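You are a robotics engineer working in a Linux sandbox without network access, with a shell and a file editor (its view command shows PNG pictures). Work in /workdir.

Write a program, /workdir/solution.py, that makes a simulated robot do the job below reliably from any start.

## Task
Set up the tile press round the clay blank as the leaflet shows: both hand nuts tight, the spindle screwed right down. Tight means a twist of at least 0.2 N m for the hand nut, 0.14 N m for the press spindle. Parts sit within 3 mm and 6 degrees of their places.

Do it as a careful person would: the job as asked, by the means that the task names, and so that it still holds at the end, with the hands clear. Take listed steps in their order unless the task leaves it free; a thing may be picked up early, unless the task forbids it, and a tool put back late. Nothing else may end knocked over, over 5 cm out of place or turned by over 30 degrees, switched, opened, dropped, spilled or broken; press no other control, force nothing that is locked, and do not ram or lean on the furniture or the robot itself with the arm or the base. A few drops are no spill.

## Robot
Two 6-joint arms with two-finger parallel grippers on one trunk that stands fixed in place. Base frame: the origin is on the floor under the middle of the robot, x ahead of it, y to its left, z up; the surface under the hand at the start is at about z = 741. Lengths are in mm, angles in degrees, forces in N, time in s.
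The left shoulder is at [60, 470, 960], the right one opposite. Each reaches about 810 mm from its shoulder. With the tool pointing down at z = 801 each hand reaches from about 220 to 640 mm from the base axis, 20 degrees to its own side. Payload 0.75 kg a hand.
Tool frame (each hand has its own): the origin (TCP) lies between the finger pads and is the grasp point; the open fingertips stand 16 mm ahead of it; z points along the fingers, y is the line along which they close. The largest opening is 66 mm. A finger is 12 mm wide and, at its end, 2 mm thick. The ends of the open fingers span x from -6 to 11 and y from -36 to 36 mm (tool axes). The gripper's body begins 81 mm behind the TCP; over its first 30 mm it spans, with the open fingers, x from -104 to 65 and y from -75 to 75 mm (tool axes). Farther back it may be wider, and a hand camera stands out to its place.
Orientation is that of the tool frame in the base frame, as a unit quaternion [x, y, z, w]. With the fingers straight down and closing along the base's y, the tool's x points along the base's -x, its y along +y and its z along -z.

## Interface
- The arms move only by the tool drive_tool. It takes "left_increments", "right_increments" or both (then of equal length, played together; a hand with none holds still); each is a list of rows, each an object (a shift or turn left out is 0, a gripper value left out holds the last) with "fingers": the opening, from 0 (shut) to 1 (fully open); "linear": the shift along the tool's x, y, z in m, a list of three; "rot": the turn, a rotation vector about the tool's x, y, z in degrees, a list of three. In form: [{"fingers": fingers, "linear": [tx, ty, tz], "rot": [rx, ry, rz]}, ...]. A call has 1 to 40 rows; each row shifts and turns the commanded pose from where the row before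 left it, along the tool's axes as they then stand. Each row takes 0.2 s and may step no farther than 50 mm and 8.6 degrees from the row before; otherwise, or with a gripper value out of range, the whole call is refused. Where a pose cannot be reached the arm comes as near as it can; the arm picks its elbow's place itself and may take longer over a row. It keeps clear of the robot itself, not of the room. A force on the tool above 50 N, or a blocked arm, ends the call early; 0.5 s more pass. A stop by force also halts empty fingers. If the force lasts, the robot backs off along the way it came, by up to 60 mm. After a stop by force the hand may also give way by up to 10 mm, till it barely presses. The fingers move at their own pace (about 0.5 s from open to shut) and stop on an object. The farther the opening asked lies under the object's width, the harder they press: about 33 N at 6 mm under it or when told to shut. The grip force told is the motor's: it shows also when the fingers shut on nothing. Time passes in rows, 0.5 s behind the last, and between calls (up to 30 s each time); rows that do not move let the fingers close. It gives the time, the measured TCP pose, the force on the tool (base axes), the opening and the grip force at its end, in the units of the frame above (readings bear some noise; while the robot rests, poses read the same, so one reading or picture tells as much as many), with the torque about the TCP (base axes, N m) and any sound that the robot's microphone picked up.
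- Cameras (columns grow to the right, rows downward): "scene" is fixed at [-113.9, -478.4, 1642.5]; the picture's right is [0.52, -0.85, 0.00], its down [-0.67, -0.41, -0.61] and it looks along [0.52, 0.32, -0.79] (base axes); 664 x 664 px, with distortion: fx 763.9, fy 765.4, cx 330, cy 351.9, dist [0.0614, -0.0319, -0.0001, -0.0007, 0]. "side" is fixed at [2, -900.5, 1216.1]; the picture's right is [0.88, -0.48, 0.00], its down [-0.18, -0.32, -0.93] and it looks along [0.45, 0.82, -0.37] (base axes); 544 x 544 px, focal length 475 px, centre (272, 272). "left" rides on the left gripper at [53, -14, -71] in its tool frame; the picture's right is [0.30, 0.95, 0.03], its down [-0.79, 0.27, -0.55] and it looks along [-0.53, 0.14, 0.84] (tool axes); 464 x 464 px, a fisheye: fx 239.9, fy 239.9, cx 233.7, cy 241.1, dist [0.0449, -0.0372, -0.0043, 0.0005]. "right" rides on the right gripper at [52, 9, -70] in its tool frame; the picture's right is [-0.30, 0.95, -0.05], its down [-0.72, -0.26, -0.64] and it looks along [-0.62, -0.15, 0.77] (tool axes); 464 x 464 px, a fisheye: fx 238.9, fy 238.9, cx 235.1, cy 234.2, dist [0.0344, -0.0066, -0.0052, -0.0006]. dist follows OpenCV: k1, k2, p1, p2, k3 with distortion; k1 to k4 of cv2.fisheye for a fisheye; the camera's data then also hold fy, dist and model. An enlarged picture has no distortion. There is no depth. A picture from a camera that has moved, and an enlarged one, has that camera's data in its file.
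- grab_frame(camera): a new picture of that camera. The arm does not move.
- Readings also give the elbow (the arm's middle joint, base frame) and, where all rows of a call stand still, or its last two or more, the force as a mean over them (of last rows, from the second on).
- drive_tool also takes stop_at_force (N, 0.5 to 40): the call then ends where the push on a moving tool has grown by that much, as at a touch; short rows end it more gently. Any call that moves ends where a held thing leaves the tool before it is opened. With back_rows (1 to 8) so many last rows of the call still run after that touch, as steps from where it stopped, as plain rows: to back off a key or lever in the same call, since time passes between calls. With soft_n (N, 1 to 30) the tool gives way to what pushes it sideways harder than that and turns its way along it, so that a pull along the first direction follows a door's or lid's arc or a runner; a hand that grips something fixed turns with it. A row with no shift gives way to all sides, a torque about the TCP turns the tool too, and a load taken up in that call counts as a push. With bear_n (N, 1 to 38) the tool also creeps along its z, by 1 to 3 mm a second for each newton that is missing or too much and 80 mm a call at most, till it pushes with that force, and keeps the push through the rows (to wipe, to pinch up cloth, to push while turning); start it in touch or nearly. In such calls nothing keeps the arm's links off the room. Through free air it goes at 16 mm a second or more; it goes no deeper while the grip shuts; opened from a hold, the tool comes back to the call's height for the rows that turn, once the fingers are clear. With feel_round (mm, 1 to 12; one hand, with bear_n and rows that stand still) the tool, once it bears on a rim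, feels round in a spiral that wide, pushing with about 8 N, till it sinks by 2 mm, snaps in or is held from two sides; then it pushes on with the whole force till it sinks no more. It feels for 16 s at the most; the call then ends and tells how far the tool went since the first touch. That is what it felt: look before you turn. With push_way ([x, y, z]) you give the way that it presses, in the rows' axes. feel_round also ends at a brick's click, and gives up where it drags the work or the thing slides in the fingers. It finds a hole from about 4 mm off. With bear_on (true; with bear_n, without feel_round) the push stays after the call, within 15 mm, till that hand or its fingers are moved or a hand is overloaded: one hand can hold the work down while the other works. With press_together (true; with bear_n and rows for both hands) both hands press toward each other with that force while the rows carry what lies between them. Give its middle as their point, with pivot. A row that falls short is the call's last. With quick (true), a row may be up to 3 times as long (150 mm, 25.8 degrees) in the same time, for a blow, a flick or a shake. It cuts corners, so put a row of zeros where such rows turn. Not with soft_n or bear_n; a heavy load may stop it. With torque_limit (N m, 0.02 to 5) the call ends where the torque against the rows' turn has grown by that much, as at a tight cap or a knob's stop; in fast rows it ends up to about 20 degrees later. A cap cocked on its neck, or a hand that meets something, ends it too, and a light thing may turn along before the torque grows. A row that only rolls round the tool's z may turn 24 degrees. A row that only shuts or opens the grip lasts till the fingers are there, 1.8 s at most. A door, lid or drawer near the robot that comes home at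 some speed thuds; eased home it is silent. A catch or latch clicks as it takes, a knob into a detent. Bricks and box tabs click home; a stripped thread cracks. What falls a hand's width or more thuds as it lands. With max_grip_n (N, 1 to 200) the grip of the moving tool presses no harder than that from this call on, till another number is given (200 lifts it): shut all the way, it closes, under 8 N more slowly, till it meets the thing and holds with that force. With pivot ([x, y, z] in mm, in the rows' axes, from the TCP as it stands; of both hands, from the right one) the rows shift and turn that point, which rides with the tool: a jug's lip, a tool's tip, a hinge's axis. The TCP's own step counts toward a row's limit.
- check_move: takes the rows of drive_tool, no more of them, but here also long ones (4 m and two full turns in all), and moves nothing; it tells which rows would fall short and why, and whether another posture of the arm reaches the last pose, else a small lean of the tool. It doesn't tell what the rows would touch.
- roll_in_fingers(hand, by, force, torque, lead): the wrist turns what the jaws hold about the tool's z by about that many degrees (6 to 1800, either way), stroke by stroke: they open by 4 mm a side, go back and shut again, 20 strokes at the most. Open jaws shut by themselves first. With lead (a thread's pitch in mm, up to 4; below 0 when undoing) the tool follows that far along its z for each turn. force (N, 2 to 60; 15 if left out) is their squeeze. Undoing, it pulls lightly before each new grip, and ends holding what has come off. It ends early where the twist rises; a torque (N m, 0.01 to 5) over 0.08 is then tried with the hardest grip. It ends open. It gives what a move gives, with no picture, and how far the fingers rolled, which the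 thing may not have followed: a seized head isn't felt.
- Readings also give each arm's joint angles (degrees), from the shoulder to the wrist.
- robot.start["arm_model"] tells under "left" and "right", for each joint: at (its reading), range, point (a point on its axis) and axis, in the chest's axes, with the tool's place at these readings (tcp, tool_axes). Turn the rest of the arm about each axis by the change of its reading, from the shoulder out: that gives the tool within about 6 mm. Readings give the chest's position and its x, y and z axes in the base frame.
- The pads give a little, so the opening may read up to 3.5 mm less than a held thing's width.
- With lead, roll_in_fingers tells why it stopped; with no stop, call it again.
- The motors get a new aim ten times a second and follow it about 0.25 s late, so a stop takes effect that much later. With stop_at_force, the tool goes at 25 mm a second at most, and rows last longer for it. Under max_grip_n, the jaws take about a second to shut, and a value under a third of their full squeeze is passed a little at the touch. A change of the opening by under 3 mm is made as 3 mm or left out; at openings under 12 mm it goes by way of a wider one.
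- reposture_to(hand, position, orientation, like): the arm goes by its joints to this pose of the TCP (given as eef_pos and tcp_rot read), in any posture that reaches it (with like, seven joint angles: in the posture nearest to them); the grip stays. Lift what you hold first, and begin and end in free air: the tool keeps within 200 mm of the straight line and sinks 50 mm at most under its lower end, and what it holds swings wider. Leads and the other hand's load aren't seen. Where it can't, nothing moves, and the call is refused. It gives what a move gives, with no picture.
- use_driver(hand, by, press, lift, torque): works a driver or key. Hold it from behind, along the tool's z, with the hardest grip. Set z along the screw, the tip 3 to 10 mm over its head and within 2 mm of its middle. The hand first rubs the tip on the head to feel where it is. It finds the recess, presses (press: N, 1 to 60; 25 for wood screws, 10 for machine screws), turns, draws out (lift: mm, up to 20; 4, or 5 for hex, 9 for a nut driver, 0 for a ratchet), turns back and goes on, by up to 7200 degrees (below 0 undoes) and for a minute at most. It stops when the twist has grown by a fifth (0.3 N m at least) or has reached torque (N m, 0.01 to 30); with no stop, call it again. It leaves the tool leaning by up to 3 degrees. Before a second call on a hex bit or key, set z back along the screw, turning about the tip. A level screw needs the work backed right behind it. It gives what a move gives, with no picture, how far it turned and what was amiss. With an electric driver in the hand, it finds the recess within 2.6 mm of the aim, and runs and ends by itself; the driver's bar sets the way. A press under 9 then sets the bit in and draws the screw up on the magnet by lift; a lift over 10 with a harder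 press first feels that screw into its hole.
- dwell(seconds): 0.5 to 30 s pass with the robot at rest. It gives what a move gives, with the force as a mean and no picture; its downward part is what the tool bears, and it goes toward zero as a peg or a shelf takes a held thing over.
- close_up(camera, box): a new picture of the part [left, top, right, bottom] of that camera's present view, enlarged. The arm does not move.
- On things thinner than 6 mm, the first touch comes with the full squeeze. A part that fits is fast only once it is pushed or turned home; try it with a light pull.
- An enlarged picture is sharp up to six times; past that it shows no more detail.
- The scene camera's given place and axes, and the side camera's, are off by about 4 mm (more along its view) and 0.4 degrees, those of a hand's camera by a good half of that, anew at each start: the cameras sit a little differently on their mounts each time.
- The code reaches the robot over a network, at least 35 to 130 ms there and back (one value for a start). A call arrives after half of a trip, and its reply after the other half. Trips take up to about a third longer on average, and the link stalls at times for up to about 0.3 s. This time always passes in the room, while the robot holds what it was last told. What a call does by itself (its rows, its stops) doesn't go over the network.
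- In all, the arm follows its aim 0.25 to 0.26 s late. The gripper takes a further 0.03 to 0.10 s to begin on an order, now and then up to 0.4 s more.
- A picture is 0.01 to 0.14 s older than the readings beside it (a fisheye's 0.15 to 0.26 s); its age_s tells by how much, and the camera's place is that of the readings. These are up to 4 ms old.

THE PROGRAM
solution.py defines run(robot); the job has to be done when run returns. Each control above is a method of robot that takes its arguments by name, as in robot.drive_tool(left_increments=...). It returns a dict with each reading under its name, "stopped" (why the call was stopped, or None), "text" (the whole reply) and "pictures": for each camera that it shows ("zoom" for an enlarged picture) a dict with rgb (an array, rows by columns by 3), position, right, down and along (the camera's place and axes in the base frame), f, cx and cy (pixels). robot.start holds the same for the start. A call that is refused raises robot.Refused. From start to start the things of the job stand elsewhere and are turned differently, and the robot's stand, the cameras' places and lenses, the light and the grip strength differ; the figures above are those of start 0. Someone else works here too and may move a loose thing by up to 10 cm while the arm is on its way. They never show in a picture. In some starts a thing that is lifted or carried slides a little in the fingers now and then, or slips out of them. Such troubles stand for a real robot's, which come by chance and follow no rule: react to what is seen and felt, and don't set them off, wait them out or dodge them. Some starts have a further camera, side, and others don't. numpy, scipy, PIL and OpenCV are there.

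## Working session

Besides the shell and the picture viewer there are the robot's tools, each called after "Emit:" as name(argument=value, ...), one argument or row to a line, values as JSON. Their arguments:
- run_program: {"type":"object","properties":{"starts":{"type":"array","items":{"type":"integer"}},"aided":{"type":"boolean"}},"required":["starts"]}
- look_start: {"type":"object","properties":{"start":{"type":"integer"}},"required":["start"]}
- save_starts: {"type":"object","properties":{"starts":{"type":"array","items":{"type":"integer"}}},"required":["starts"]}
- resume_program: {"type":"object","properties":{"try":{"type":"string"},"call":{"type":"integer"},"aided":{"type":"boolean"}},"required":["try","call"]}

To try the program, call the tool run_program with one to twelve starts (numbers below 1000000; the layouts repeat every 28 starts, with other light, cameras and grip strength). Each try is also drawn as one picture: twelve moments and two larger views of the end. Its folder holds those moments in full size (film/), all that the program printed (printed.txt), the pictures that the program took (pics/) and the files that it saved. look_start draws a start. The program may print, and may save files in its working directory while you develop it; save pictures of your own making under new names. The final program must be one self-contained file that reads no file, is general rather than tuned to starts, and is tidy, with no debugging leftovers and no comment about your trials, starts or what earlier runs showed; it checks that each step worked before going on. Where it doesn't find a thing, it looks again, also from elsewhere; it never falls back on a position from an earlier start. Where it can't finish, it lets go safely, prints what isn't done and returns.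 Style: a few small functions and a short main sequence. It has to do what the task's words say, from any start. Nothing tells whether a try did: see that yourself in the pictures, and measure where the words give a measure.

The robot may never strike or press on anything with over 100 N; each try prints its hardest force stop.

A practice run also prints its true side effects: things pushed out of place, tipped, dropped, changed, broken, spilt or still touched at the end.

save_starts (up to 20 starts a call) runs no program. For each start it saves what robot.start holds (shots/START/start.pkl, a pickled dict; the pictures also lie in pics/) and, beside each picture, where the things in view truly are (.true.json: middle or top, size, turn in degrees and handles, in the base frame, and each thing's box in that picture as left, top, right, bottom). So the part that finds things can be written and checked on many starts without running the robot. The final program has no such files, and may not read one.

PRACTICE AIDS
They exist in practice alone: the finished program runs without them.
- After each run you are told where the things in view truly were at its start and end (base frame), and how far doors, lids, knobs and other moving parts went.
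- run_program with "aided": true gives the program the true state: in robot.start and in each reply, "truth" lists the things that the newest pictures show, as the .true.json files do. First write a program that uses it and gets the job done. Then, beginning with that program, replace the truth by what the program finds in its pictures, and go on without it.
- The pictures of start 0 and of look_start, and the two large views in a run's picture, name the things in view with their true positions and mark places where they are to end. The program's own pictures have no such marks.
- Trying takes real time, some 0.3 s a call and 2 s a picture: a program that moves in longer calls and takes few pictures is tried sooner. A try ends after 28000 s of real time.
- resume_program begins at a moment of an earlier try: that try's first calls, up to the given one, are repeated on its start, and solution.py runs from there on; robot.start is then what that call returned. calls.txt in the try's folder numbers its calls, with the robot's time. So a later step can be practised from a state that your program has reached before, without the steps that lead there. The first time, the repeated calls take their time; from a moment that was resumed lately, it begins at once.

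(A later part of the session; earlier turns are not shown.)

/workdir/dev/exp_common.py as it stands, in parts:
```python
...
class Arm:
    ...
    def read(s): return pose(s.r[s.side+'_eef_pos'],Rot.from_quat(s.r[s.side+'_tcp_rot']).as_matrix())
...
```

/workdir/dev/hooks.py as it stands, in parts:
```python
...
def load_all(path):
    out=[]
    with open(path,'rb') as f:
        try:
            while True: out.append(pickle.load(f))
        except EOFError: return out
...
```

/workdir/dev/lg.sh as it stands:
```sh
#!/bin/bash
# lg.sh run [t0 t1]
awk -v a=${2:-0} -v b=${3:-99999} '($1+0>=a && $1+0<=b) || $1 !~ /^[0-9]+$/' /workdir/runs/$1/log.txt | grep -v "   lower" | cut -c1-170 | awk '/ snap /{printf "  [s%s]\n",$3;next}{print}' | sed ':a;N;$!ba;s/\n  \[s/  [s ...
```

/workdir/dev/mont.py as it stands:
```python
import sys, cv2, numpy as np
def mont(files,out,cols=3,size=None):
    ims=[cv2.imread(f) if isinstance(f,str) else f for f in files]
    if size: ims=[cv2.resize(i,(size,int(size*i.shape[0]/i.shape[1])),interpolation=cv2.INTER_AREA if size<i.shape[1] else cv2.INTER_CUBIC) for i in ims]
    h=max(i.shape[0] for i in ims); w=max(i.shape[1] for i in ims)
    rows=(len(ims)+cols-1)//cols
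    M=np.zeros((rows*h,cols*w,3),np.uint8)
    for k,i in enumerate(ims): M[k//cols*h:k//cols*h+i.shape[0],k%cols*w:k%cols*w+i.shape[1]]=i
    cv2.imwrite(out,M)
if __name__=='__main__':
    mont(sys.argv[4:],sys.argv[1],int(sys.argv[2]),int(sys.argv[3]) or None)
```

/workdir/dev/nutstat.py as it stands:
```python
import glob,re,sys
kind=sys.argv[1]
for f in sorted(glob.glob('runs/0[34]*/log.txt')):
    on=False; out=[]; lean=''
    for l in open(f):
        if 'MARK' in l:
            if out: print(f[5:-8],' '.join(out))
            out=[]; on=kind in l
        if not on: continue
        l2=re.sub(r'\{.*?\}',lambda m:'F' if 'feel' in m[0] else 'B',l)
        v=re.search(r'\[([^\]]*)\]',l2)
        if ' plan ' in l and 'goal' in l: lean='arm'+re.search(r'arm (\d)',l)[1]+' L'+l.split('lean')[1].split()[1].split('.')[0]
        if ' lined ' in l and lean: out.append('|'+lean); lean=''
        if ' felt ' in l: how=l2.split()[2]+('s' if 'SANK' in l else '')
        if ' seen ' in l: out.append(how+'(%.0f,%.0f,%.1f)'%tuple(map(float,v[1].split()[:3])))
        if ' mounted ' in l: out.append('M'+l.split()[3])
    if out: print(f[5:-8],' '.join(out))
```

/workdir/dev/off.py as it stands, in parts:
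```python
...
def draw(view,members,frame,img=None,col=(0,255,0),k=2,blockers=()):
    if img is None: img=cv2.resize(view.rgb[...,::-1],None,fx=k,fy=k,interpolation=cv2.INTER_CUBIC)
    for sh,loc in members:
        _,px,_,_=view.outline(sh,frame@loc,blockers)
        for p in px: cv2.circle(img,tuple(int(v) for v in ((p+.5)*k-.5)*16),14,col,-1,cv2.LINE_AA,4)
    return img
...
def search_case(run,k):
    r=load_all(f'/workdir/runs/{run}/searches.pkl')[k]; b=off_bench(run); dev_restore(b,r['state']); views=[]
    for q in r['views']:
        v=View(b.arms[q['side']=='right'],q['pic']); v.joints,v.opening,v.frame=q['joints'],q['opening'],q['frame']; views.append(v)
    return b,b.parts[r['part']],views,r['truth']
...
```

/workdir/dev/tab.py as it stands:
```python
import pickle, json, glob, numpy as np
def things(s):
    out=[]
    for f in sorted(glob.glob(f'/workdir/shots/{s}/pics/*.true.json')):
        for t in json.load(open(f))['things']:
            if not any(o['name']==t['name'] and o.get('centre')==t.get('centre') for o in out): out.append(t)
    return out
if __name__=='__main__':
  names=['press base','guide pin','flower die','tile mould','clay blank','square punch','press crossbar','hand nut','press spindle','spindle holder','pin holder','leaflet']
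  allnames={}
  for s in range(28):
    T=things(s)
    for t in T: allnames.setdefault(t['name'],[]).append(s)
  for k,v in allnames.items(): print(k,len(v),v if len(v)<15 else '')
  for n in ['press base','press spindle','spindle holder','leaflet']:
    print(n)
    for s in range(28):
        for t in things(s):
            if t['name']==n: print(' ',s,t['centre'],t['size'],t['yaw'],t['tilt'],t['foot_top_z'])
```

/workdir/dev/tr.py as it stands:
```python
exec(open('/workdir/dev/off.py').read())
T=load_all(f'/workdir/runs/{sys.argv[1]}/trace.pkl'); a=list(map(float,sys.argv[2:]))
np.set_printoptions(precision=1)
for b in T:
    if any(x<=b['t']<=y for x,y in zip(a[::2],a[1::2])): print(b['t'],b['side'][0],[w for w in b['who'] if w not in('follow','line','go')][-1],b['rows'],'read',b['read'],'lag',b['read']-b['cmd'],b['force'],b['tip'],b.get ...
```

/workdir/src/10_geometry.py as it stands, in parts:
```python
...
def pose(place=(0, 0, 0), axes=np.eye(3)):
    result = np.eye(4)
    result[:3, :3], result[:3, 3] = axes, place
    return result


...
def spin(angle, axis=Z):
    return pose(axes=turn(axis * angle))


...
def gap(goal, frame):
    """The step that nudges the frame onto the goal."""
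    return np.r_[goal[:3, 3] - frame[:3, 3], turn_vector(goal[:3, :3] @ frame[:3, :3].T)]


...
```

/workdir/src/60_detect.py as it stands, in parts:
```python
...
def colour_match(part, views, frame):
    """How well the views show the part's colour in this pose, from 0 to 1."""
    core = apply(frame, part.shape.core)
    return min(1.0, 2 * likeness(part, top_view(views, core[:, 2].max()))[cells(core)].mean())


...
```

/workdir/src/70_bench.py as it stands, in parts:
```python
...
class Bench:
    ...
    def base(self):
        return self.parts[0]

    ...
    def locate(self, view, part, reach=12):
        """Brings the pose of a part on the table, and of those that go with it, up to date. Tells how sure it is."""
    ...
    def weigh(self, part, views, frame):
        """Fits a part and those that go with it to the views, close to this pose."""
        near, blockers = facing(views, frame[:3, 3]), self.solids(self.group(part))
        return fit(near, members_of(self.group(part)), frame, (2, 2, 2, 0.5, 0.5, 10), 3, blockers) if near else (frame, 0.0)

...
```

```bash
cd /workdir && cat src/30_view.py src/60_detect.py; cat dev/off.py dev/t_one.py
```

```text
# ---------------------------------------------------------------- pictures

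def camera_pose(picture):
    axes = np.array([picture["right"], picture["down"], picture["along"]]).T
    return pose(picture["position"], Rotation.from_matrix(axes).as_matrix())


class View:
    """A picture from a hand's camera, with the state of the arm that took it."""

    def __init__(self, arm, picture):
        self.arm, self.joints, self.opening = arm, arm.joints(), float(arm.value("opening"))
        self.frame = arm.tool() @ arm.mount
        self.rgb, self.size = picture["rgb"], len(picture["rgb"])
        self.focal = np.array([picture["f"], picture.get("fy", picture["f"])])
        self.centre = np.array([picture["cx"], picture["cy"]])
        self.fisheye = picture["dist"] if picture.get("model") == "fisheye" else None
        self.slopes = {}

    @property
    def eye(self):
        return self.frame[:3, 3]

    @property
    def tool(self):
        return self.frame @ inv(self.arm.mount)

    def fingers(self):
        return [s for side in JAWS for s in placed(JAWS[side], self.tool @ shift(y=side * self.opening / 2))]

    def project(self, points):
        local = (np.atleast_2d(points) - self.eye) @ self.frame[:3, :3]
        gain = 1 / np.maximum(local[..., 2], 1e-3)
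        if self.fisheye is not None:
            off = np.hypot(local[..., 0], local[..., 1]) + 1e-9
            angle = np.arctan2(off, local[..., 2])
            gain = angle * np.polyval([*self.fisheye[::-1], 1], np.minimum(angle, 1.2) ** 2) / off
        return local[..., :2] * gain[..., None] * self.focal + self.centre - 0.5

    def contains(self, pixels, border=3):
        inside = np.all((pixels > border) & (pixels < self.size - 1 - border), -1)
        return inside if self.fisheye is None else inside & (norm(pixels - self.centre, axis=-1) < 0.52 * self.size)

    def pixels_per_mm(self, point):
        return self.focal[0] / norm(point - self.eye)

    def open_area(self):
        """The pixels that the fingers leave free."""
        mask = np.ones((self.size, self.size), np.uint8)
        for piece in self.arm.hand(self.opening)[:4]:
            points = apply(self.tool, np.linspace(piece[:, None], piece, 7).reshape(-1, 3))
            cv2.fillConvexPoly(mask, cv2.convexHull(np.clip(self.project(points), -9999, 9999).astype(np.int32)), 0)
        return cv2.erode(mask, np.ones((11, 11)))

    def colours(self, grid):
        """The colours at a grid of points, and which of them are in sight."""
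        pixels = self.project(grid).astype(np.float32)
        seen = self.contains(pixels) & (cv2.remap(self.open_area(), pixels, None, cv2.INTER_NEAREST) > 0)
        return cv2.remap(self.rgb, pixels, None, cv2.INTER_CUBIC), seen & (pixels[..., 1] < 0.8 * self.size)

    def slope(self, blur):
        """Colour gradients along columns and rows, in units of the picture's grain."""
        if blur not in self.slopes:
            image = np.log(cv2.GaussianBlur(self.rgb.astype(np.float32), (0, 0), blur) + 40)
            pair = [cv2.Sobel(image, cv2.CV_32F, *way) / 8 for way in ((1, 0), (0, 1))]
            grain = 1.5 * np.median(norm(pair[0][::3, ::3], axis=2)) + 0.004 / blur
            self.slopes[blur] = [part / grain for part in pair]
        return self.slopes[blur]

    def contrast(self, pixels, normals, blur):
        """Edge strength across the normals at rows of pixels."""
        grid = pixels.astype(np.float32)
        across, down = (cv2.remap(part, grid, None, cv2.INTER_LINEAR) for part in self.slope(blur))
        a, b = normals[:, :1, None].astype(np.float32), normals[:, 1:, None].astype(np.float32)
        crossing, along = norm(across * a + down * b, axis=2), norm(down * a - across * b, axis=2)
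        return np.maximum(crossing - 1.2 * along, 0)

    def outline(self, shape, frame, blockers):
        """Visible edge points of a shape: places, pixels, normals in the picture and weights."""
        points, ways, weights = shape.visible(frame, self.eye, [*blockers, *self.fingers()])
        pixels = self.project(points)
        normals = unit(self.project(points + 0.2 * ways) - pixels)[:, ::-1] * [1, -1]
        keep = self.contains(pixels)
        return points[keep], pixels[keep], normals[keep], weights[keep]


def edge_offsets(view, pixels, normals, reach):
    """For each outline point the way to the likeliest edge along its normal, and that edge's clearness."""
    blur = 1.0 if reach < 8 else 1.6
    steps = np.arange(-np.ceil(reach) - 1, np.ceil(reach) + 2)
    profile = view.contrast(pixels[:, None] + steps[:, None] * normals[:, None], normals, blur)
    before, middle, after = profile[:, :-2], profile[:, 1:-1], profile[:, 2:]
    clear = np.where((middle >= before) & (middle > after), middle ** 2 / (middle ** 2 + 6), 0)
    best = np.arange(len(pixels)), np.argmax(clear * np.exp(-1.5 * (steps[1:-1] / reach) ** 2), 1)
    peak = 0.5 * (after - before)[best] / np.maximum((2 * middle - before - after)[best], 1e-6)
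    return steps[1:-1][best[1]] + np.clip(peak, -0.5, 0.5), clear[best]


def edge_equations(view, shape, frame, blockers, pivot, reach):
    """Normal equations for the nudge about the pivot that lays the shape on the picture's edges."""
    points, pixels, normals, weights = view.outline(shape, frame, blockers)
    if len(points) < 8:
        return np.zeros((6, 6)), np.zeros(6), np.zeros(2)
    offsets, clear = edge_offsets(view, pixels, normals, reach)
    rates = np.stack([((view.project(points + 0.1 * way) - pixels) * normals).sum(1) * 10 for way in (X, Y, Z)], 1)
    rates = np.c_[rates, np.radians(np.cross(points - pivot, rates))]
    trust = weights * clear / (1 + (offsets / (0.35 * reach)) ** 2) ** 2
    weighted = rates.T * trust / (0.5 * reach) ** 2
    return weighted @ rates, weighted @ offsets, np.array([(weights * clear * (abs(offsets) < 2)).sum(), weights.sum()])


def fit(views, members, frame, slack, reach, blockers=(), axes=np.eye(3)):
    """Fits a rigid group of (shape, pose in the group) to the views. Gives its pose and the share of edges found.
    Slack tells how far it may shift along and turn about the axes, reach how far off its edges are sought."""
    basis = np.kron(np.eye(2), axes)
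    start, stiffness = frame, basis / np.square(slack, dtype=float) @ basis.T
    widest = np.clip(reach * views[0].pixels_per_mm(frame[:3, 3]), 4, 40)
    for band in np.r_[np.geomspace(widest, 3, 2 + int(1.5 * np.log(widest))), 3]:
        solids = [placed(shape.solids, frame @ local) for shape, local in members]
        terms = [edge_equations(view, shape, frame @ local, sum(solids[:i] + solids[i + 1:], list(blockers)),
                                frame[:3, 3], band) for view in views for i, (shape, local) in enumerate(members)]
        matrix, vector, (found, total) = (sum(term) for term in zip(*terms))
        frame = nudged(frame, np.linalg.solve(matrix + stiffness, vector + stiffness @ gap(start, frame)))
    return frame, found / (total + 10)


def best_of(fits, lead):
    """The first of these fits, unless another one's score leads by so much."""
    best = max(fits, key=lambda found: found[1])
    return best if best[1] > fits[0][1] + lead else fits[0]


def edges_met(view, shape, frame, shifts, blockers):
    """For each shift of the shape, the share of its outline that lies on edges of the picture."""
    points, _, normals, weights = (values[::len(values) // 120 + 1] for values in view.outline(shape, frame, blockers))
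    if len(points) < 8:
        return np.zeros(len(shifts))
    contrast = view.contrast(view.project(points[:, None] + shifts), normals, 1.6)
    return weights @ (contrast ** 2 / (contrast ** 2 + 20)) / (weights.sum() + 10)


def slide(views, shape, frames, shifts, blockers=()):
    """Of these poses, each tried with all these shifts, the one at which the shape meets the most edges."""
    scores = np.array([sum(edges_met(view, shape, frame, shifts, blockers) for view in views) for frame in frames])
    k, i = np.unravel_index(scores.argmax(), scores.shape)
    return pose(shifts[i]) @ frames[k]


# ---------------------------------------------------------------- finding things

CORNER, FAR_CORNER, CELL = np.array([140.0, -620.0]), np.array([860.0, 680.0]), 2.0
GROUND = ground_grid(CORNER, FAR_CORNER, CELL, 0)
FLAT_SLACK = (10, 10, 1.5, 0.3, 0.3, 10)


def cells(points):
    """The index into a map of the ground for each point."""
    index = ((points[..., :2] - CORNER) / CELL + 0.5).astype(np.int32)
    return np.clip(index[..., 0], 0, GROUND.shape[0] - 1), np.clip(index[..., 1], 0, GROUND.shape[1] - 1)


def footprint(points):
    corners = cv2.convexHull(np.stack(cells(points)[::-1], -1))
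    return cv2.fillConvexPoly(np.zeros(GROUND.shape[:2], np.uint8), corners, 1) > 0


def disc(centre, radius):
    return norm((GROUND - centre)[..., :2], axis=2) < radius


def grown(area, margin):
    brush = cv2.getStructuringElement(cv2.MORPH_ELLIPSE, (2 * int(margin / CELL) + 1,) * 2)
    return cv2.dilate(area.astype(np.float32), brush).astype(area.dtype)


def top_view(views, z):
    """The views joined into one from above, sharp at this height, in colours relative to the table's."""
    grid, total, weights = GROUND + Z * z, np.full(GROUND.shape, -5e-7), 1e-7
    for view in views:
        rgb, seen = view.colours(grid)
        colours, steep = np.log(rgb + np.float32(8)), unit(view.eye - grid)[..., 2]
        below = colours[seen & (steep > 0.65) & (abs(grid[..., 0] - 450) < 200) & (abs(grid[..., 1] - 80) < 420)]
        if len(below) > 500:
            table = np.median(below[below[:, 2] >= np.median(below[:, 2])], 0)
            weight = (steep ** 12 * cv2.blur(np.float32(~grown(~seen, 10)), (7, 7)))[..., None]
            total, weights = total + (colours - table) * weight, weights + weight
    return np.float32(total / weights @ np.array([[1 / 3, 1, 0], [1 / 3, -1, 1], [1 / 3, 0, -1]]))


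def edge_maps(top):
    """For eight directions of an edge, how clearly the top view shows one."""
    down, across = (cv2.Sobel(top, cv2.CV_32F, *way) / 8 for way in ((0, 1), (1, 0)))
    for angle in np.radians(np.arange(8, dtype=np.float32) * 22.5):
        c, s = np.cos(angle), np.sin(angle)
        strength = np.maximum(norm(across * c - down * s, axis=2) - norm(down * c + across * s, axis=2), 0)
        yield cv2.blur(cv2.dilate(strength ** 2 / (strength ** 2 + 0.025 ** 2), np.ones((3, 3))), (3, 3))


def pattern_mean(maps, offsets):
    """For each cell, the mean of the maps' values, each taken at its offset from that cell."""
    return sum(np.roll(values, -np.round(offset[:2] / CELL).astype(int), (0, 1)) for values, offset in zip(maps, offsets)) / len(offsets)


def likeness(part, top):
    """A map of how like the part's colour the top view is."""
    colour, spread = COLOURS[part.kind]
    return np.float32(np.exp(-0.5 * (((top - colour) / spread) ** 2).sum(2)))


def colour_match(part, views, frame):
    """How well the views show the part's colour in this pose, from 0 to 1."""
    core = apply(frame, part.shape.core)
    return min(1.0, 2 * likeness(part, top_view(views, core[:, 2].max()))[cells(core)].mean())


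def proposals(part, rest, views, table, allowed):
    """The poses at which the part, lying this way, best matches the top view, each with its match in colour."""
    level = np.median(part.shape.visible(rest, Z * 1e4)[0][:, 2])
    top, upright = top_view(views, table + level), abs(rest[2, 2]) > 0.99
    edges, alike = list(edge_maps(top)), likeness(part, top)
    angles = np.arange(0, 360 / len(part.twins) if upright else 360, min(10, 700 / np.ptp(part.shape.points)))
    scores, hues = [], []
    for angle in angles:
        points, ways, _ = part.shape.visible(spin(angle) @ rest, Z * 1e4)
        use = np.flatnonzero((abs(ways[:, 2]) < 0.7) & (abs(points[:, 2] - level) < 25))
        use = use[::len(use) // 90 + 1]
        outline = pattern_mean([edges[round(heading(way) / 22.5) % 8] for way in ways[use]], points[use])
        hues.append(pattern_mean(repeat(alike), apply(spin(angle) @ rest, part.shape.core)))
        scores.append(hues[-1] * outline ** 2 * allowed)
    scores = np.array(scores)
    for _ in range(4 if upright else 12):
        k, *cell = np.unravel_index(scores.argmax(), scores.shape)
        yield pose(GROUND[tuple(cell)] + Z * table) @ spin(angles[k]) @ rest, hues[k][tuple(cell)]
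        similar = np.cos(np.radians(angles - angles[k])) > (-2 if upright else 0.9)
        scores[similar[:, None, None] & disc(GROUND[tuple(cell)], 16)] = 0


def facing(views, point, count=4):
    """The views that show this point best."""
    seen = [v for v in views if v.contains(v.project(point), 25)[0] and not hidden(point[None], v.eye, v.fingers(), -3)[0]]
    return sorted(seen, key=lambda view: norm(view.eye - point))[:count]


def settle_on_table(part, views, frame, reach, blockers=()):
    """The pose of a part that lies on the table within reach of this pose, and the share of its edges found."""
    centre, steps = pose(apply(frame, part.shape.middle)), np.linspace(-reach, reach, 19)
    turned = [centre @ spin(k * 120 / np.ptp(part.shape.points)) @ inv(centre) @ frame for k in range(-2, 3)]
    frame = slide(views, part.shape, turned, box(steps, steps, [0]), blockers)
    return fit(views, part.alone, frame, FLAT_SLACK, 3, blockers)


def table_area(top):
    """Where the table is: within the long straight edges at which the darker floor ends."""
    area, slope = np.ones(GROUND.shape[:2], bool), np.stack(np.gradient(cv2.blur(top[..., 0], (3, 3))), -1)
    for inward in (0, 90):
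        rises = []
        for angle in np.arange(inward - 20, inward + 20, 0.5):
            normal = turn(Z * angle)[:, 0]
            depth = np.int32((GROUND @ normal + 1200) / CELL)
            rise = np.bincount(depth.ravel(), (np.clip(slope @ normal[:2], -0.1, 0.1) * np.clip(2 * top[..., 0] + 2.2, 0, 1)).ravel())
            rises.append((rise.max(), depth > rise.argmax()))
        rise, inside = max(rises, key=lambda found: found[0])
        DEBUG[inward] = rise  #DEV
        area &= inside | (rise < 4)
    return area


def come_to_rest(part, frame, surface):
    """The pose, raised and tipped so that the part's middle is as low as this map of heights allows."""
    points, centre = apply(frame, part.shape.points), pose(apply(frame, part.shape.middle))
    x, y, _ = (points - centre[:3, 3]).T
    rise, *slopes = linprog([1, 0, 0], np.c_[-np.ones(len(x)), -y, x], points[:, 2] - surface[cells(points)],
                            bounds=[(None, None), (-0.8, 0.8), (-0.8, 0.8)]).x
    return nudged(centre, np.r_[0, 0, rise, np.degrees(np.arctan(slopes)), 0]) @ inv(centre) @ frame


def settle_on_things(part, views, frame, surface, blockers):
    """The pose of a part that lies on or against other things near this pose, and the share of its edges found."""
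    shifts, fits = box(*[range(-8, 9, 2)] * 2, (-5, 0, 5)), []
    for step in box((-5, 5), (-5, 5), [0]):
        guess = slide(views, part.shape, [come_to_rest(part, pose(step) @ frame, surface)], shifts, blockers)
        fits.append(fit(views, part.alone, guess, (8, 8, 8, 4, 4, 8), 5, blockers))
    return max(fits, key=lambda found: found[1] * part.credit(found[0]))


def wrong_face(part, view, frame):
    """Whether a part in this pose would show its boss or flower where the picture doesn't, or the other way round."""
    if part.kind not in FACES or abs(frame[2, 2]) < 0.7:
        return False
    (*radii, on_top), upright = FACES[part.kind], frame[2, 2] > 0
    rings = [at_height(ring(radius * part.scale), 2 * part.shape.middle[2] * upright) for radius in radii]
    inner, outer = np.log(view.colours(apply(frame, rings))[0][..., 0] + 16.0)
    ripple, brighter = np.median(abs(inner - np.roll(inner, 2))), np.median(inner) - np.median(outer)
    DEBUG["boss"] = ripple, brighter  #DEV
    return (ripple > 0.035 if part.kind == "die" else brighter > 0.22) != (upright == on_top)


def detect(part, rest, views, table, allowed, others, surface=None):
    """The likeliest pose of a part that lies this way within the allowed area, and how sure it is.
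    It is sought on the table, or on a surface that is given as a map of heights."""
    blockers, best = [solid for other in others for solid in other.solids], (rest, 0.0)
    taken = np.any([footprint(other.points) for other in others], 0)
    level, allowed = (table, allowed & ~taken) if surface is None else (table + 15, allowed & grown(surface > table, 80))
    for frame, hue in proposals(part, rest, views, level, allowed):
        near = facing(views, apply(frame, part.shape.middle))
        if near:
            frame, score = (settle_on_table(part, near, frame, 9, blockers) if surface is None
                            else settle_on_things(part, near, frame, surface, blockers))
            if allowed[cells(apply(frame, part.shape.middle))] and distance(apply(frame, part.shape.points), blockers).min() > -4:
                score *= min(1.0, 2 * hue) if surface is None else colour_match(part, near, frame)
                score *= part.credit(frame) * (0.3 if wrong_face(part, near[0], frame) else 1)
                DEBUG.setdefault("cand", []).append((part.kind, frame, score, hue, DEBUG.get("boss")))  #DEV
                best = max(best, (frame, score - 0.05 * (surface is not None)), key=lambda found: found[1])
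    return best


def measure_scale(parts, views):
    """The parts' true scale and the table's height, from where the parts seem to be in each view."""
    sights = []
    for part in parts:
        found = [(*fit([view], part.alone, part.frame, (20, 20, 20, 0.3, 0.3, 3), 8), view.eye) for view in views]
        found = sorted(found, key=lambda item: -item[1] / norm(item[2] - part.middle))[:6]
        sights.append([(eye, frame[:3, 3] - eye) for frame, _, eye in found])
    eyes, rays = np.moveaxis(sights, 2, 0)
    ratios = np.arange(0.9, 1.1, 0.001)
    places = eyes + ratios[:, None, None, None] * rays
    best = norm(places - np.median(places, 2, keepdims=True), axis=3).sum((1, 2)).argmin()
    DEBUG["scale"] = places[best][0], 0  #DEV
    return parts[0].scale * ratios[best], np.median(places[best, ..., 2])
import sys,glob,pickle,time,types,os
sys.path.insert(0,'/workdir/dev')
from mont import mont
from tab import things
for f in sorted(glob.glob('/workdir/src/*.py')): exec(compile(open(f).read(),f,'exec'))
np.set_printoptions(suppress=True,precision=2,linewidth=200)
SV=[1,4,5,7,9,14,18,26]
def load_survey(s,path=None):
    d=pickle.load(open(path or f'/workdir/runs/010_start{s}/survey.pkl','rb'))
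    rob=types.SimpleNamespace(start=d['start']); arms={k:Arm(rob,k) for k in('left','right')}; views=[]
    for r in d['views']:
        a=arms[r['side']]; v=View(a,r['pic']); v.joints,v.opening=r['joints'],r['opening']; v.frame=a.tool(v.joints)@a.mount; views.append(v)
    return list(arms.values()),views,d['start']
def draw(view,members,frame,img=None,col=(0,255,0),k=2,blockers=()):
    if img is None: img=cv2.resize(view.rgb[...,::-1],None,fx=k,fy=k,interpolation=cv2.INTER_CUBIC)
    for sh,loc in members:
        _,px,_,_=view.outline(sh,frame@loc,blockers)
        for p in px: cv2.circle(img,tuple(int(v) for v in ((p+.5)*k-.5)*16),14,col,-1,cv2.LINE_AA,4)
    return img
def calibrated(s,path=None):
    arms,views,st=load_survey(s,path); c=f'/tmp/cal_{(path or str(s)).replace("/","_")}.pkl'
    wide=[v for v in views if v.fisheye is not None]
    if not os.path.exists(c):
        for a in arms: calibrate_camera([v for v in views if v.arm is a and v.fisheye is None][0])
        for v in wide: v.frame=v.arm.tool(v.joints)@v.arm.mount
        tz=calibrate_arms(arms,wide); pickle.dump(([(a.trim,a.bracket) for a in arms],tz,np.median(abs(DEBUG['miss']))),open(c,'wb'))
    cal,tz,DEBUG['med']=pickle.load(open(c,'rb'))
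    for a,(t,b) in zip(arms,cal): a.trim,a.bracket=t,b
    for v in wide: v.frame=v.arm.tool(v.joints)@v.arm.mount
    return arms,wide,st,tz
ALLSV=sorted(glob.glob('/workdir/runs/*/survey.pkl'))
def startof(p): return int(p.split('start')[1].split('/')[0])
exec(open('/workdir/dev/hooks.py').read())
def show_trace(run,t0,t1):
    T=load_all(f'/workdir/runs/{run}/trace.pkl'); f=lambda v:' '.join(f'{x:5.2f}' for x in v)
    for a,b in zip(T,T[1:]):
        if t0<=b['t']<=t1: print(f"{b['t']:.0f}",[w for w in b['who'] if w not in('follow','line')][-1][:6].ljust(6),b['rows'],'dcmd',f((b['cmd']-a['cmd'])[:5]),'| lag',f((b['read']-b['cmd'])[:5]),'| dtip',' '.join(f'{x:4.1f}' for x in b['tip']-a['tip']))
def off_bench(run):
    rob=types.SimpleNamespace(start=pickle.load(open(f'/workdir/runs/{run}/survey.pkl','rb'))['start']); return Bench(rob)
def snap_view(bench,rec):
    dev_restore(bench,rec['state']); r=rec['view']; a=bench.arms[r['side']=='right']
    v=View(a,dict(r['pic'],rgb=cv2.imdecode(r['pic']['rgb'],1))); v.joints,v.opening,v.frame=r['joints'],r['opening'],r['frame']; return v
def snaps(run): return load_all(f'/workdir/runs/{run}/snaps.pkl')
def quiet(): LOGFILE[:]=[open('/dev/null','w')]
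def search_case(run,k):
    r=load_all(f'/workdir/runs/{run}/searches.pkl')[k]; b=off_bench(run); dev_restore(b,r['state']); views=[]
    for q in r['views']:
        v=View(b.arms[q['side']=='right'],q['pic']); v.joints,v.opening,v.frame=q['joints'],q['opening'],q['frame']; views.append(v)
    return b,b.parts[r['part']],views,r['truth']
def survey_views(run):
    b=off_bench(run); dev_restore(b,mark(run,'survey')); views=[]
    for r in pickle.load(open(f'/workdir/runs/{run}/survey.pkl','rb'))['views']:
        a=b.arms[r['side']=='right']; v=View(a,r['pic']); v.joints,v.opening=r['joints'],r['opening']; v.frame=a.tool(v.joints)@a.mount; views.append(v)
    return b,views
exec(open('/workdir/dev/off.py').read())
# t_one.py run:t ... replays the first search at or after t and draws it
NAMES={'die':'flower die','mould':'tile mould','clay':'clay blank','punch':'square punch','crossbar':'press crossbar','nut':'hand nut','spindle':'press spindle','pin':'guide pin','base':'press base'}
ims=[]
for a in sys.argv[1:]:
    run,t=a.split(':'); S=load_all(f'/workdir/runs/{run}/searches.pkl'); k=[i for i,q in enumerate(S) if q['state']['t']>=float(t)][0]; del S
    b,p,views,truth=search_case(run,k); kind=p.kind; p.lifted=True
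    if kind!='base':
        st=[s for s in STEPS if s[0]==kind][b.all(kind).index(p)]
        p.nests={'seat':b.base.frame@pose(b.scale*np.array([st[1],0,st[2]]))}
    if kind=='pin':
        p.nests['taken from']=b.all('pin holder')[0].frame@pose(b.scale*PINS_IN_HOLDER[b.all('pin').index(p)])
        p.nests['post']=b.base.frame@pose(b.scale*np.array([st[1],0,st[3]]))@spin(36*np.sign(st[1]),Y)
    print('==',a,kind,len(views),[(t['centre'],t.get('yaw'),t.get('tilt')) for t in truth or [] if t['name']==NAMES[kind]])
    t=time.time(); f,sc=b.seek(p,views,170 if len(views)<3 else 2000,b.check_neighbours(p,views))
    print('     ->',apply(f,p.shape.middle).round(),round(heading(f[:3,0])),round(tilt(f)),round(sc,2),f'{time.time()-t:.0f}s')
    for v in views[:2]: ims.append(draw(v,p.alone,f)[100:800,100:800])
mont(ims,'/tmp/m.png',4,400)
```

```bash
cd /workdir && cat > /tmp/t1.py <<'E'
exec(open('/workdir/dev/off.py').read())
run='040_start120'; S=load_all(f'/workdir/runs/{run}/searches.pkl'); ks=[i for i,q in enumerate(S) if q['state']['t']>=1220 and len(q['views'])==2]; del S
ims=[]
for k in ks[:4]:
    b,p,views,_=search_case(run,k)
    for v in views: b.locate(v,b.base)
    seat=b.base.frame@pose(b.scale*np.array([75,0,119]))
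    for ang in (0,15,30):
        f,s=b.weigh(p,views,seat@spin(ang)); print(k,ang,round(s,2),round(colour_match(p,views,seat),2),gap(f,seat))
    for v in views: ims.append(draw(v,p.alone,f)[100:800,100:800])
mont(ims,'/tmp/m.png',4,400)
E
python3 /tmp/t1.py
```

```text
 locate base 0.68 [-2.96  2.44  2.47 -0.17 -0.04  0.06]
 locate base 0.68 [-0.7   0.91  0.87  0.2  -0.12  0.11]
12 0 0.67 1.0 [ 0.72  1.24 -0.86 -0.01 -0.03 -1.73]
12 15 0.6 1.0 [ 0.55  1.29 -0.85  0.   -0.08 10.96]
12 30 0.59 1.0 [ 0.62  1.18 -0.79  0.01 -0.08 32.54]
 locate base 0.63 [ 1.22 -0.82 -0.26  0.1  -0.53 -0.38]
 locate base 0.7 [-1.03  0.37  0.86 -0.15  0.22  0.28]
14 0 0.67 1.0 [ 0.84  0.97 -1.47 -0.02  0.03 -0.87]
14 15 0.6 1.0 [ 0.56  0.79 -0.37  0.07  0.08  8.39]
14 30 0.67 1.0 [ 0.77  0.86 -0.96  0.15  0.17 39.24]
 locate base 0.77 [ 1.23  0.61 -0.48  0.27 -0.7  -0.25]
 locate base 0.62 [-0.63  0.16  0.11  0.03  0.22 -0.06]
16 0 0.66 1.0 [-0.09  1.16 -0.13 -0.03  0.01 -2.43]
16 15 0.67 1.0 [-0.12  1.23 -0.15  0.02 -0.01 -1.15]
16 30 0.65 1.0 [-0.07  1.1  -0.02  0.08 -0.03 40.31]
 locate base 0.77 [ 0.96  0.91 -1.2   0.21 -0.5  -0.41]
 locate base 0.58 [ 0.29  0.58  0.33  0.02 -0.15  0.08]
18 0 0.73 1.0 [-0.26  1.83  0.26 -0.11  0.02 -0.2 ]
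18 15 0.67 1.0 [-0.03  1.57  0.48 -0.11  0.01 10.02]
18 30 0.71 1.0 [ 0.19  1.63  0.39 -0.09  0.03 35.21]
```

View /tmp/m.png

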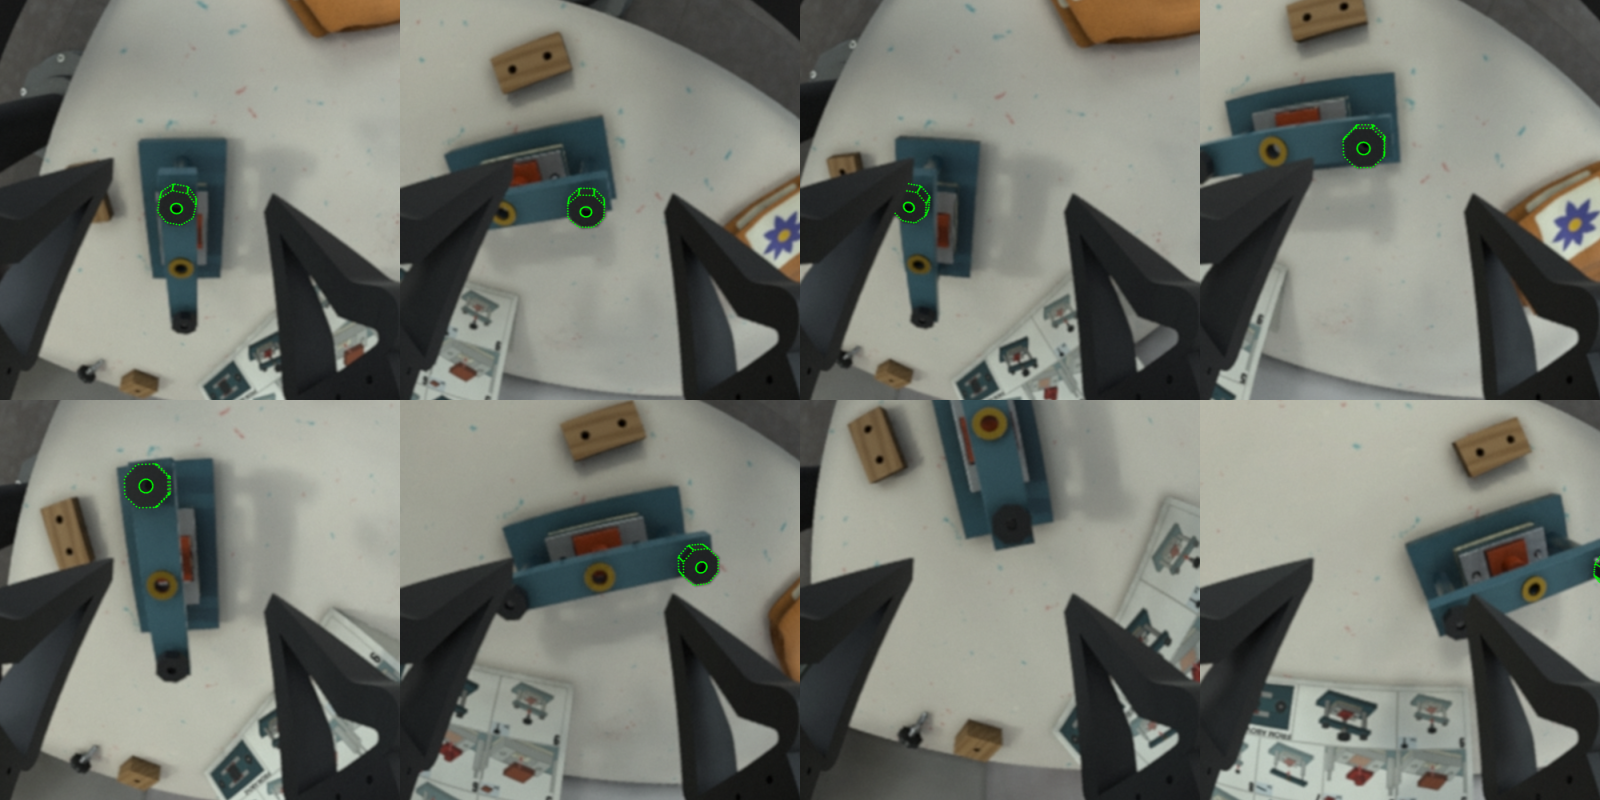

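```bash
cd /workdir && python3 dev/nutstat.py punch | cut -c10-; for k in pin die mould crossbar spindle; do echo == $k; python3 dev/nutstat.py $k | grep "F" | cut -c10-; done
```

```text
100 |arm1 L0 B(0,2,-0.3) M0.58
103 |arm1 L14 B(-1,-1,-1.4) M0.67
104 |arm0 L29 B(-2,-2,-0.9) M0.81
107 |arm0 L20 B(-1,-3,-1.9) M0.67
115 |arm1 L0 B(-1,-0,-0.9) M0.46
117 |arm0 L9 B(-0,2,-1.7) M0.67
102 |arm0 L9 B(-2,-0,-1.8) M0.59
105 |arm1 L25 B(1,-2,-1.0) M0.62
106 |arm0 L24 B(2,-2,-0.3) M0.7
108 |arm1 L0 B(2,-1,-1.3) M0.72
109 |arm1 L5 B(-0,-2,-0.8) M0.57
111 |arm0 L29 B(-1,-2,-1.1) M0.61
112 |arm1 L9 B(1,0,2.7) F(3,-2,2.8) B(-1,1,-1.1) M0.71
113 |arm0 L24 B(-1,0,3.3) F(2,2,-0.8) M0.73
114 |arm0 L14 B(-1,1,-1.6) M0.8
116 |arm1 L19 B(-3,1,-1.7) M0.72
118 |arm1 L39 B(2,-0,-1.0) M0.57
119 |arm0 L0 B(-2,-2,-1.3) M0.68
120 |arm0 L24 B(-1,0,-1.7) M0.81
121 |arm0 L0 B(0,2,2.0) F(0,1,-1.0) M0.79
122 |arm0 L9 B(1,1,-0.5) M0.73
123 |arm0 L19 B(0,-2,-1.4) M0.79
124 |arm1 L0 B(-0,2,-1.3) M0.63
== pin
103 |arm0 L19 B(0,1,10.6) Fs(-0,0,-1.1) M0.48
104 |arm0 L10 B(-1,-1,9.3) Fs(-1,-0,-2.0) M0.53
107 |arm0 L9 B(-0,-1,9.3) Fs(-1,0,-1.9) M0.5
106 |arm0 L10 B(-0,-1,10.6) Fs(-0,-0,-1.0) M0.67
108 |arm0 L19 B(-2,-1,11.5) Fs(-2,-1,-0.1) M0.49
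119 |arm0 L10 B(-1,-1,10.1) F(-1,-0,-1.6) M0.45
120 |arm0 L19 B(-1,-0,11.4) Fs(1,-1,-1.4) M0.6
== die
== mould
103 |arm0 L15 B(2,3,20.9) Fs(1,0,-1.4) M0.77
113 |arm0 L0 B(-0,0,5.8) F(-2,-2,2.4) M0.81
== crossbar
100 |arm1 L39 B(2,-0,19.5) Fs(2,-0,0.6) M0.79
103 |arm1 L4 B(0,-0,25.0) F(-0,-0,-0.8) M0.81
117 |arm0 L0 B(-0,1,25.7) Fs(1,-0,-0.1) M0.74
102 |arm0 L14 B(-2,-1,17.4) Fs(-1,1,0.1) M0.81
109 |arm0 L20 B(1,-1,26.1) Fs(1,-0,0.4) M0.84
113 |arm0 L0 B(-1,-2,7.9) F(-2,-3,-0.9) M0.8
114 |arm0 L0 B(-0,-1,25.2) Fs(1,-1,-0.5) M0.79
116 |arm1 L40 B(-3,3,27.5) Fs(-2,-2,1.6) M0.83
121 |arm0 L9 B(0,1,27.0) Fs(-0,-3,-0.0) M0.8
== spindle
```

```bash
cd /workdir && t=$(grep "TROUBLE" runs/040_start114/log.txt | head -1 | awk '{print $1}'); grep TROUBLE runs/040_start114/log.txt; dev/lg.sh 040_start114 $((t-45)) $((t+60)); python3 dev/tr.py 040_start114 $((t-12)) $((t+5))
```

```text
125 TROUBLE the crossbar is not where it was
217 TROUBLE the left arm was stopped: stopped in row 1 (left hand): the force on the tool passed its limit at 50 N (the readings are from after the stop); the commanded pose is now the measured one
125 locate crossbar 0.16 [ 3.72 -1.17 -0.21 0.16 0.05 -0.29] [s1]
125 TROUBLE the crossbar is not where it was
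138 search crossbar 170 [0.03 0.84] [s2]
138 plan crossbar 0.0 now 0.0 direct 0.0 arm 0 goal [290. 30. 746.77] lean 0.03 0.0 w 31.52
156 locate crossbar 0.88 [-0.06 0.38 0.5 -0.25 -0.01 0.14] [s3]
159 locate crossbar 0.86 [ 0.16 0.05 0.24 -0.05 -0.01 -0.07] [s4]
162 locate crossbar 0.87 [ 0.16 0.03 0.05 -0.13 -0.05 0.02] [s5]
162 pick crossbar off [-0.9 -0.15 -0.15 -0.02 -0.06 0.07]
164 gripped 30.9 31.52 33.1
170 hold crossbar 0.84 [-0.25 0.03 -0.17 -0.14 -0.22 0.07] 0.84 [-0.25 0.03 -0.17 -0.14 -0.22 0.07] [s6]
178 locate crossbar 0.85 [ 1.94 -0.37 0.24 -0.13 -0.22 0.32] [s7]
178 drags 1.24 [12]
114.1 l travel 18 read [-50.6  28.   72.3   3.5  87.4  36.6] lag [-0.1  0.4  0.6  0.3 -0.1  0. ] [-2.4  3.5 -1.6] [365.9 127.4 930.1] 
118.6 l travel 13 read [-52.7  27.3  72.2  -7.3  87.5 -45.1] lag [ 0.4  1.2  0.1  0.2  0.2 -0. ] [ 1.9 -2.2 -1. ] [316.2  88.6 936.1] 
121.0 l grip 1 read [-52.7  27.1  72.2  -7.5  87.2 -45.1] lag [ 0.1  1.  -0.2 -0.  -0.2  0.1] [ 3.3 -3.5 -1.5] [316.6  87.3 937.3] 
124.1 l travel 12 read [-48.3  29.5  95.6  -2.2  54.6  25.6] lag [-0.4  1.1 -0.8 -0.1  0.1 -0.6] [ 2.4 -3.8 -1.9] [353.3 137.1 802.7] 
126.4 l grip 1 read [-48.2  29.4  95.8  -2.2  54.5  25.8] lag [-0.1  1.  -0.  -0.1  0.1  0. ] [ 1.2 -0.6 -2.5] [352.9 137.6 802.6] 
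```

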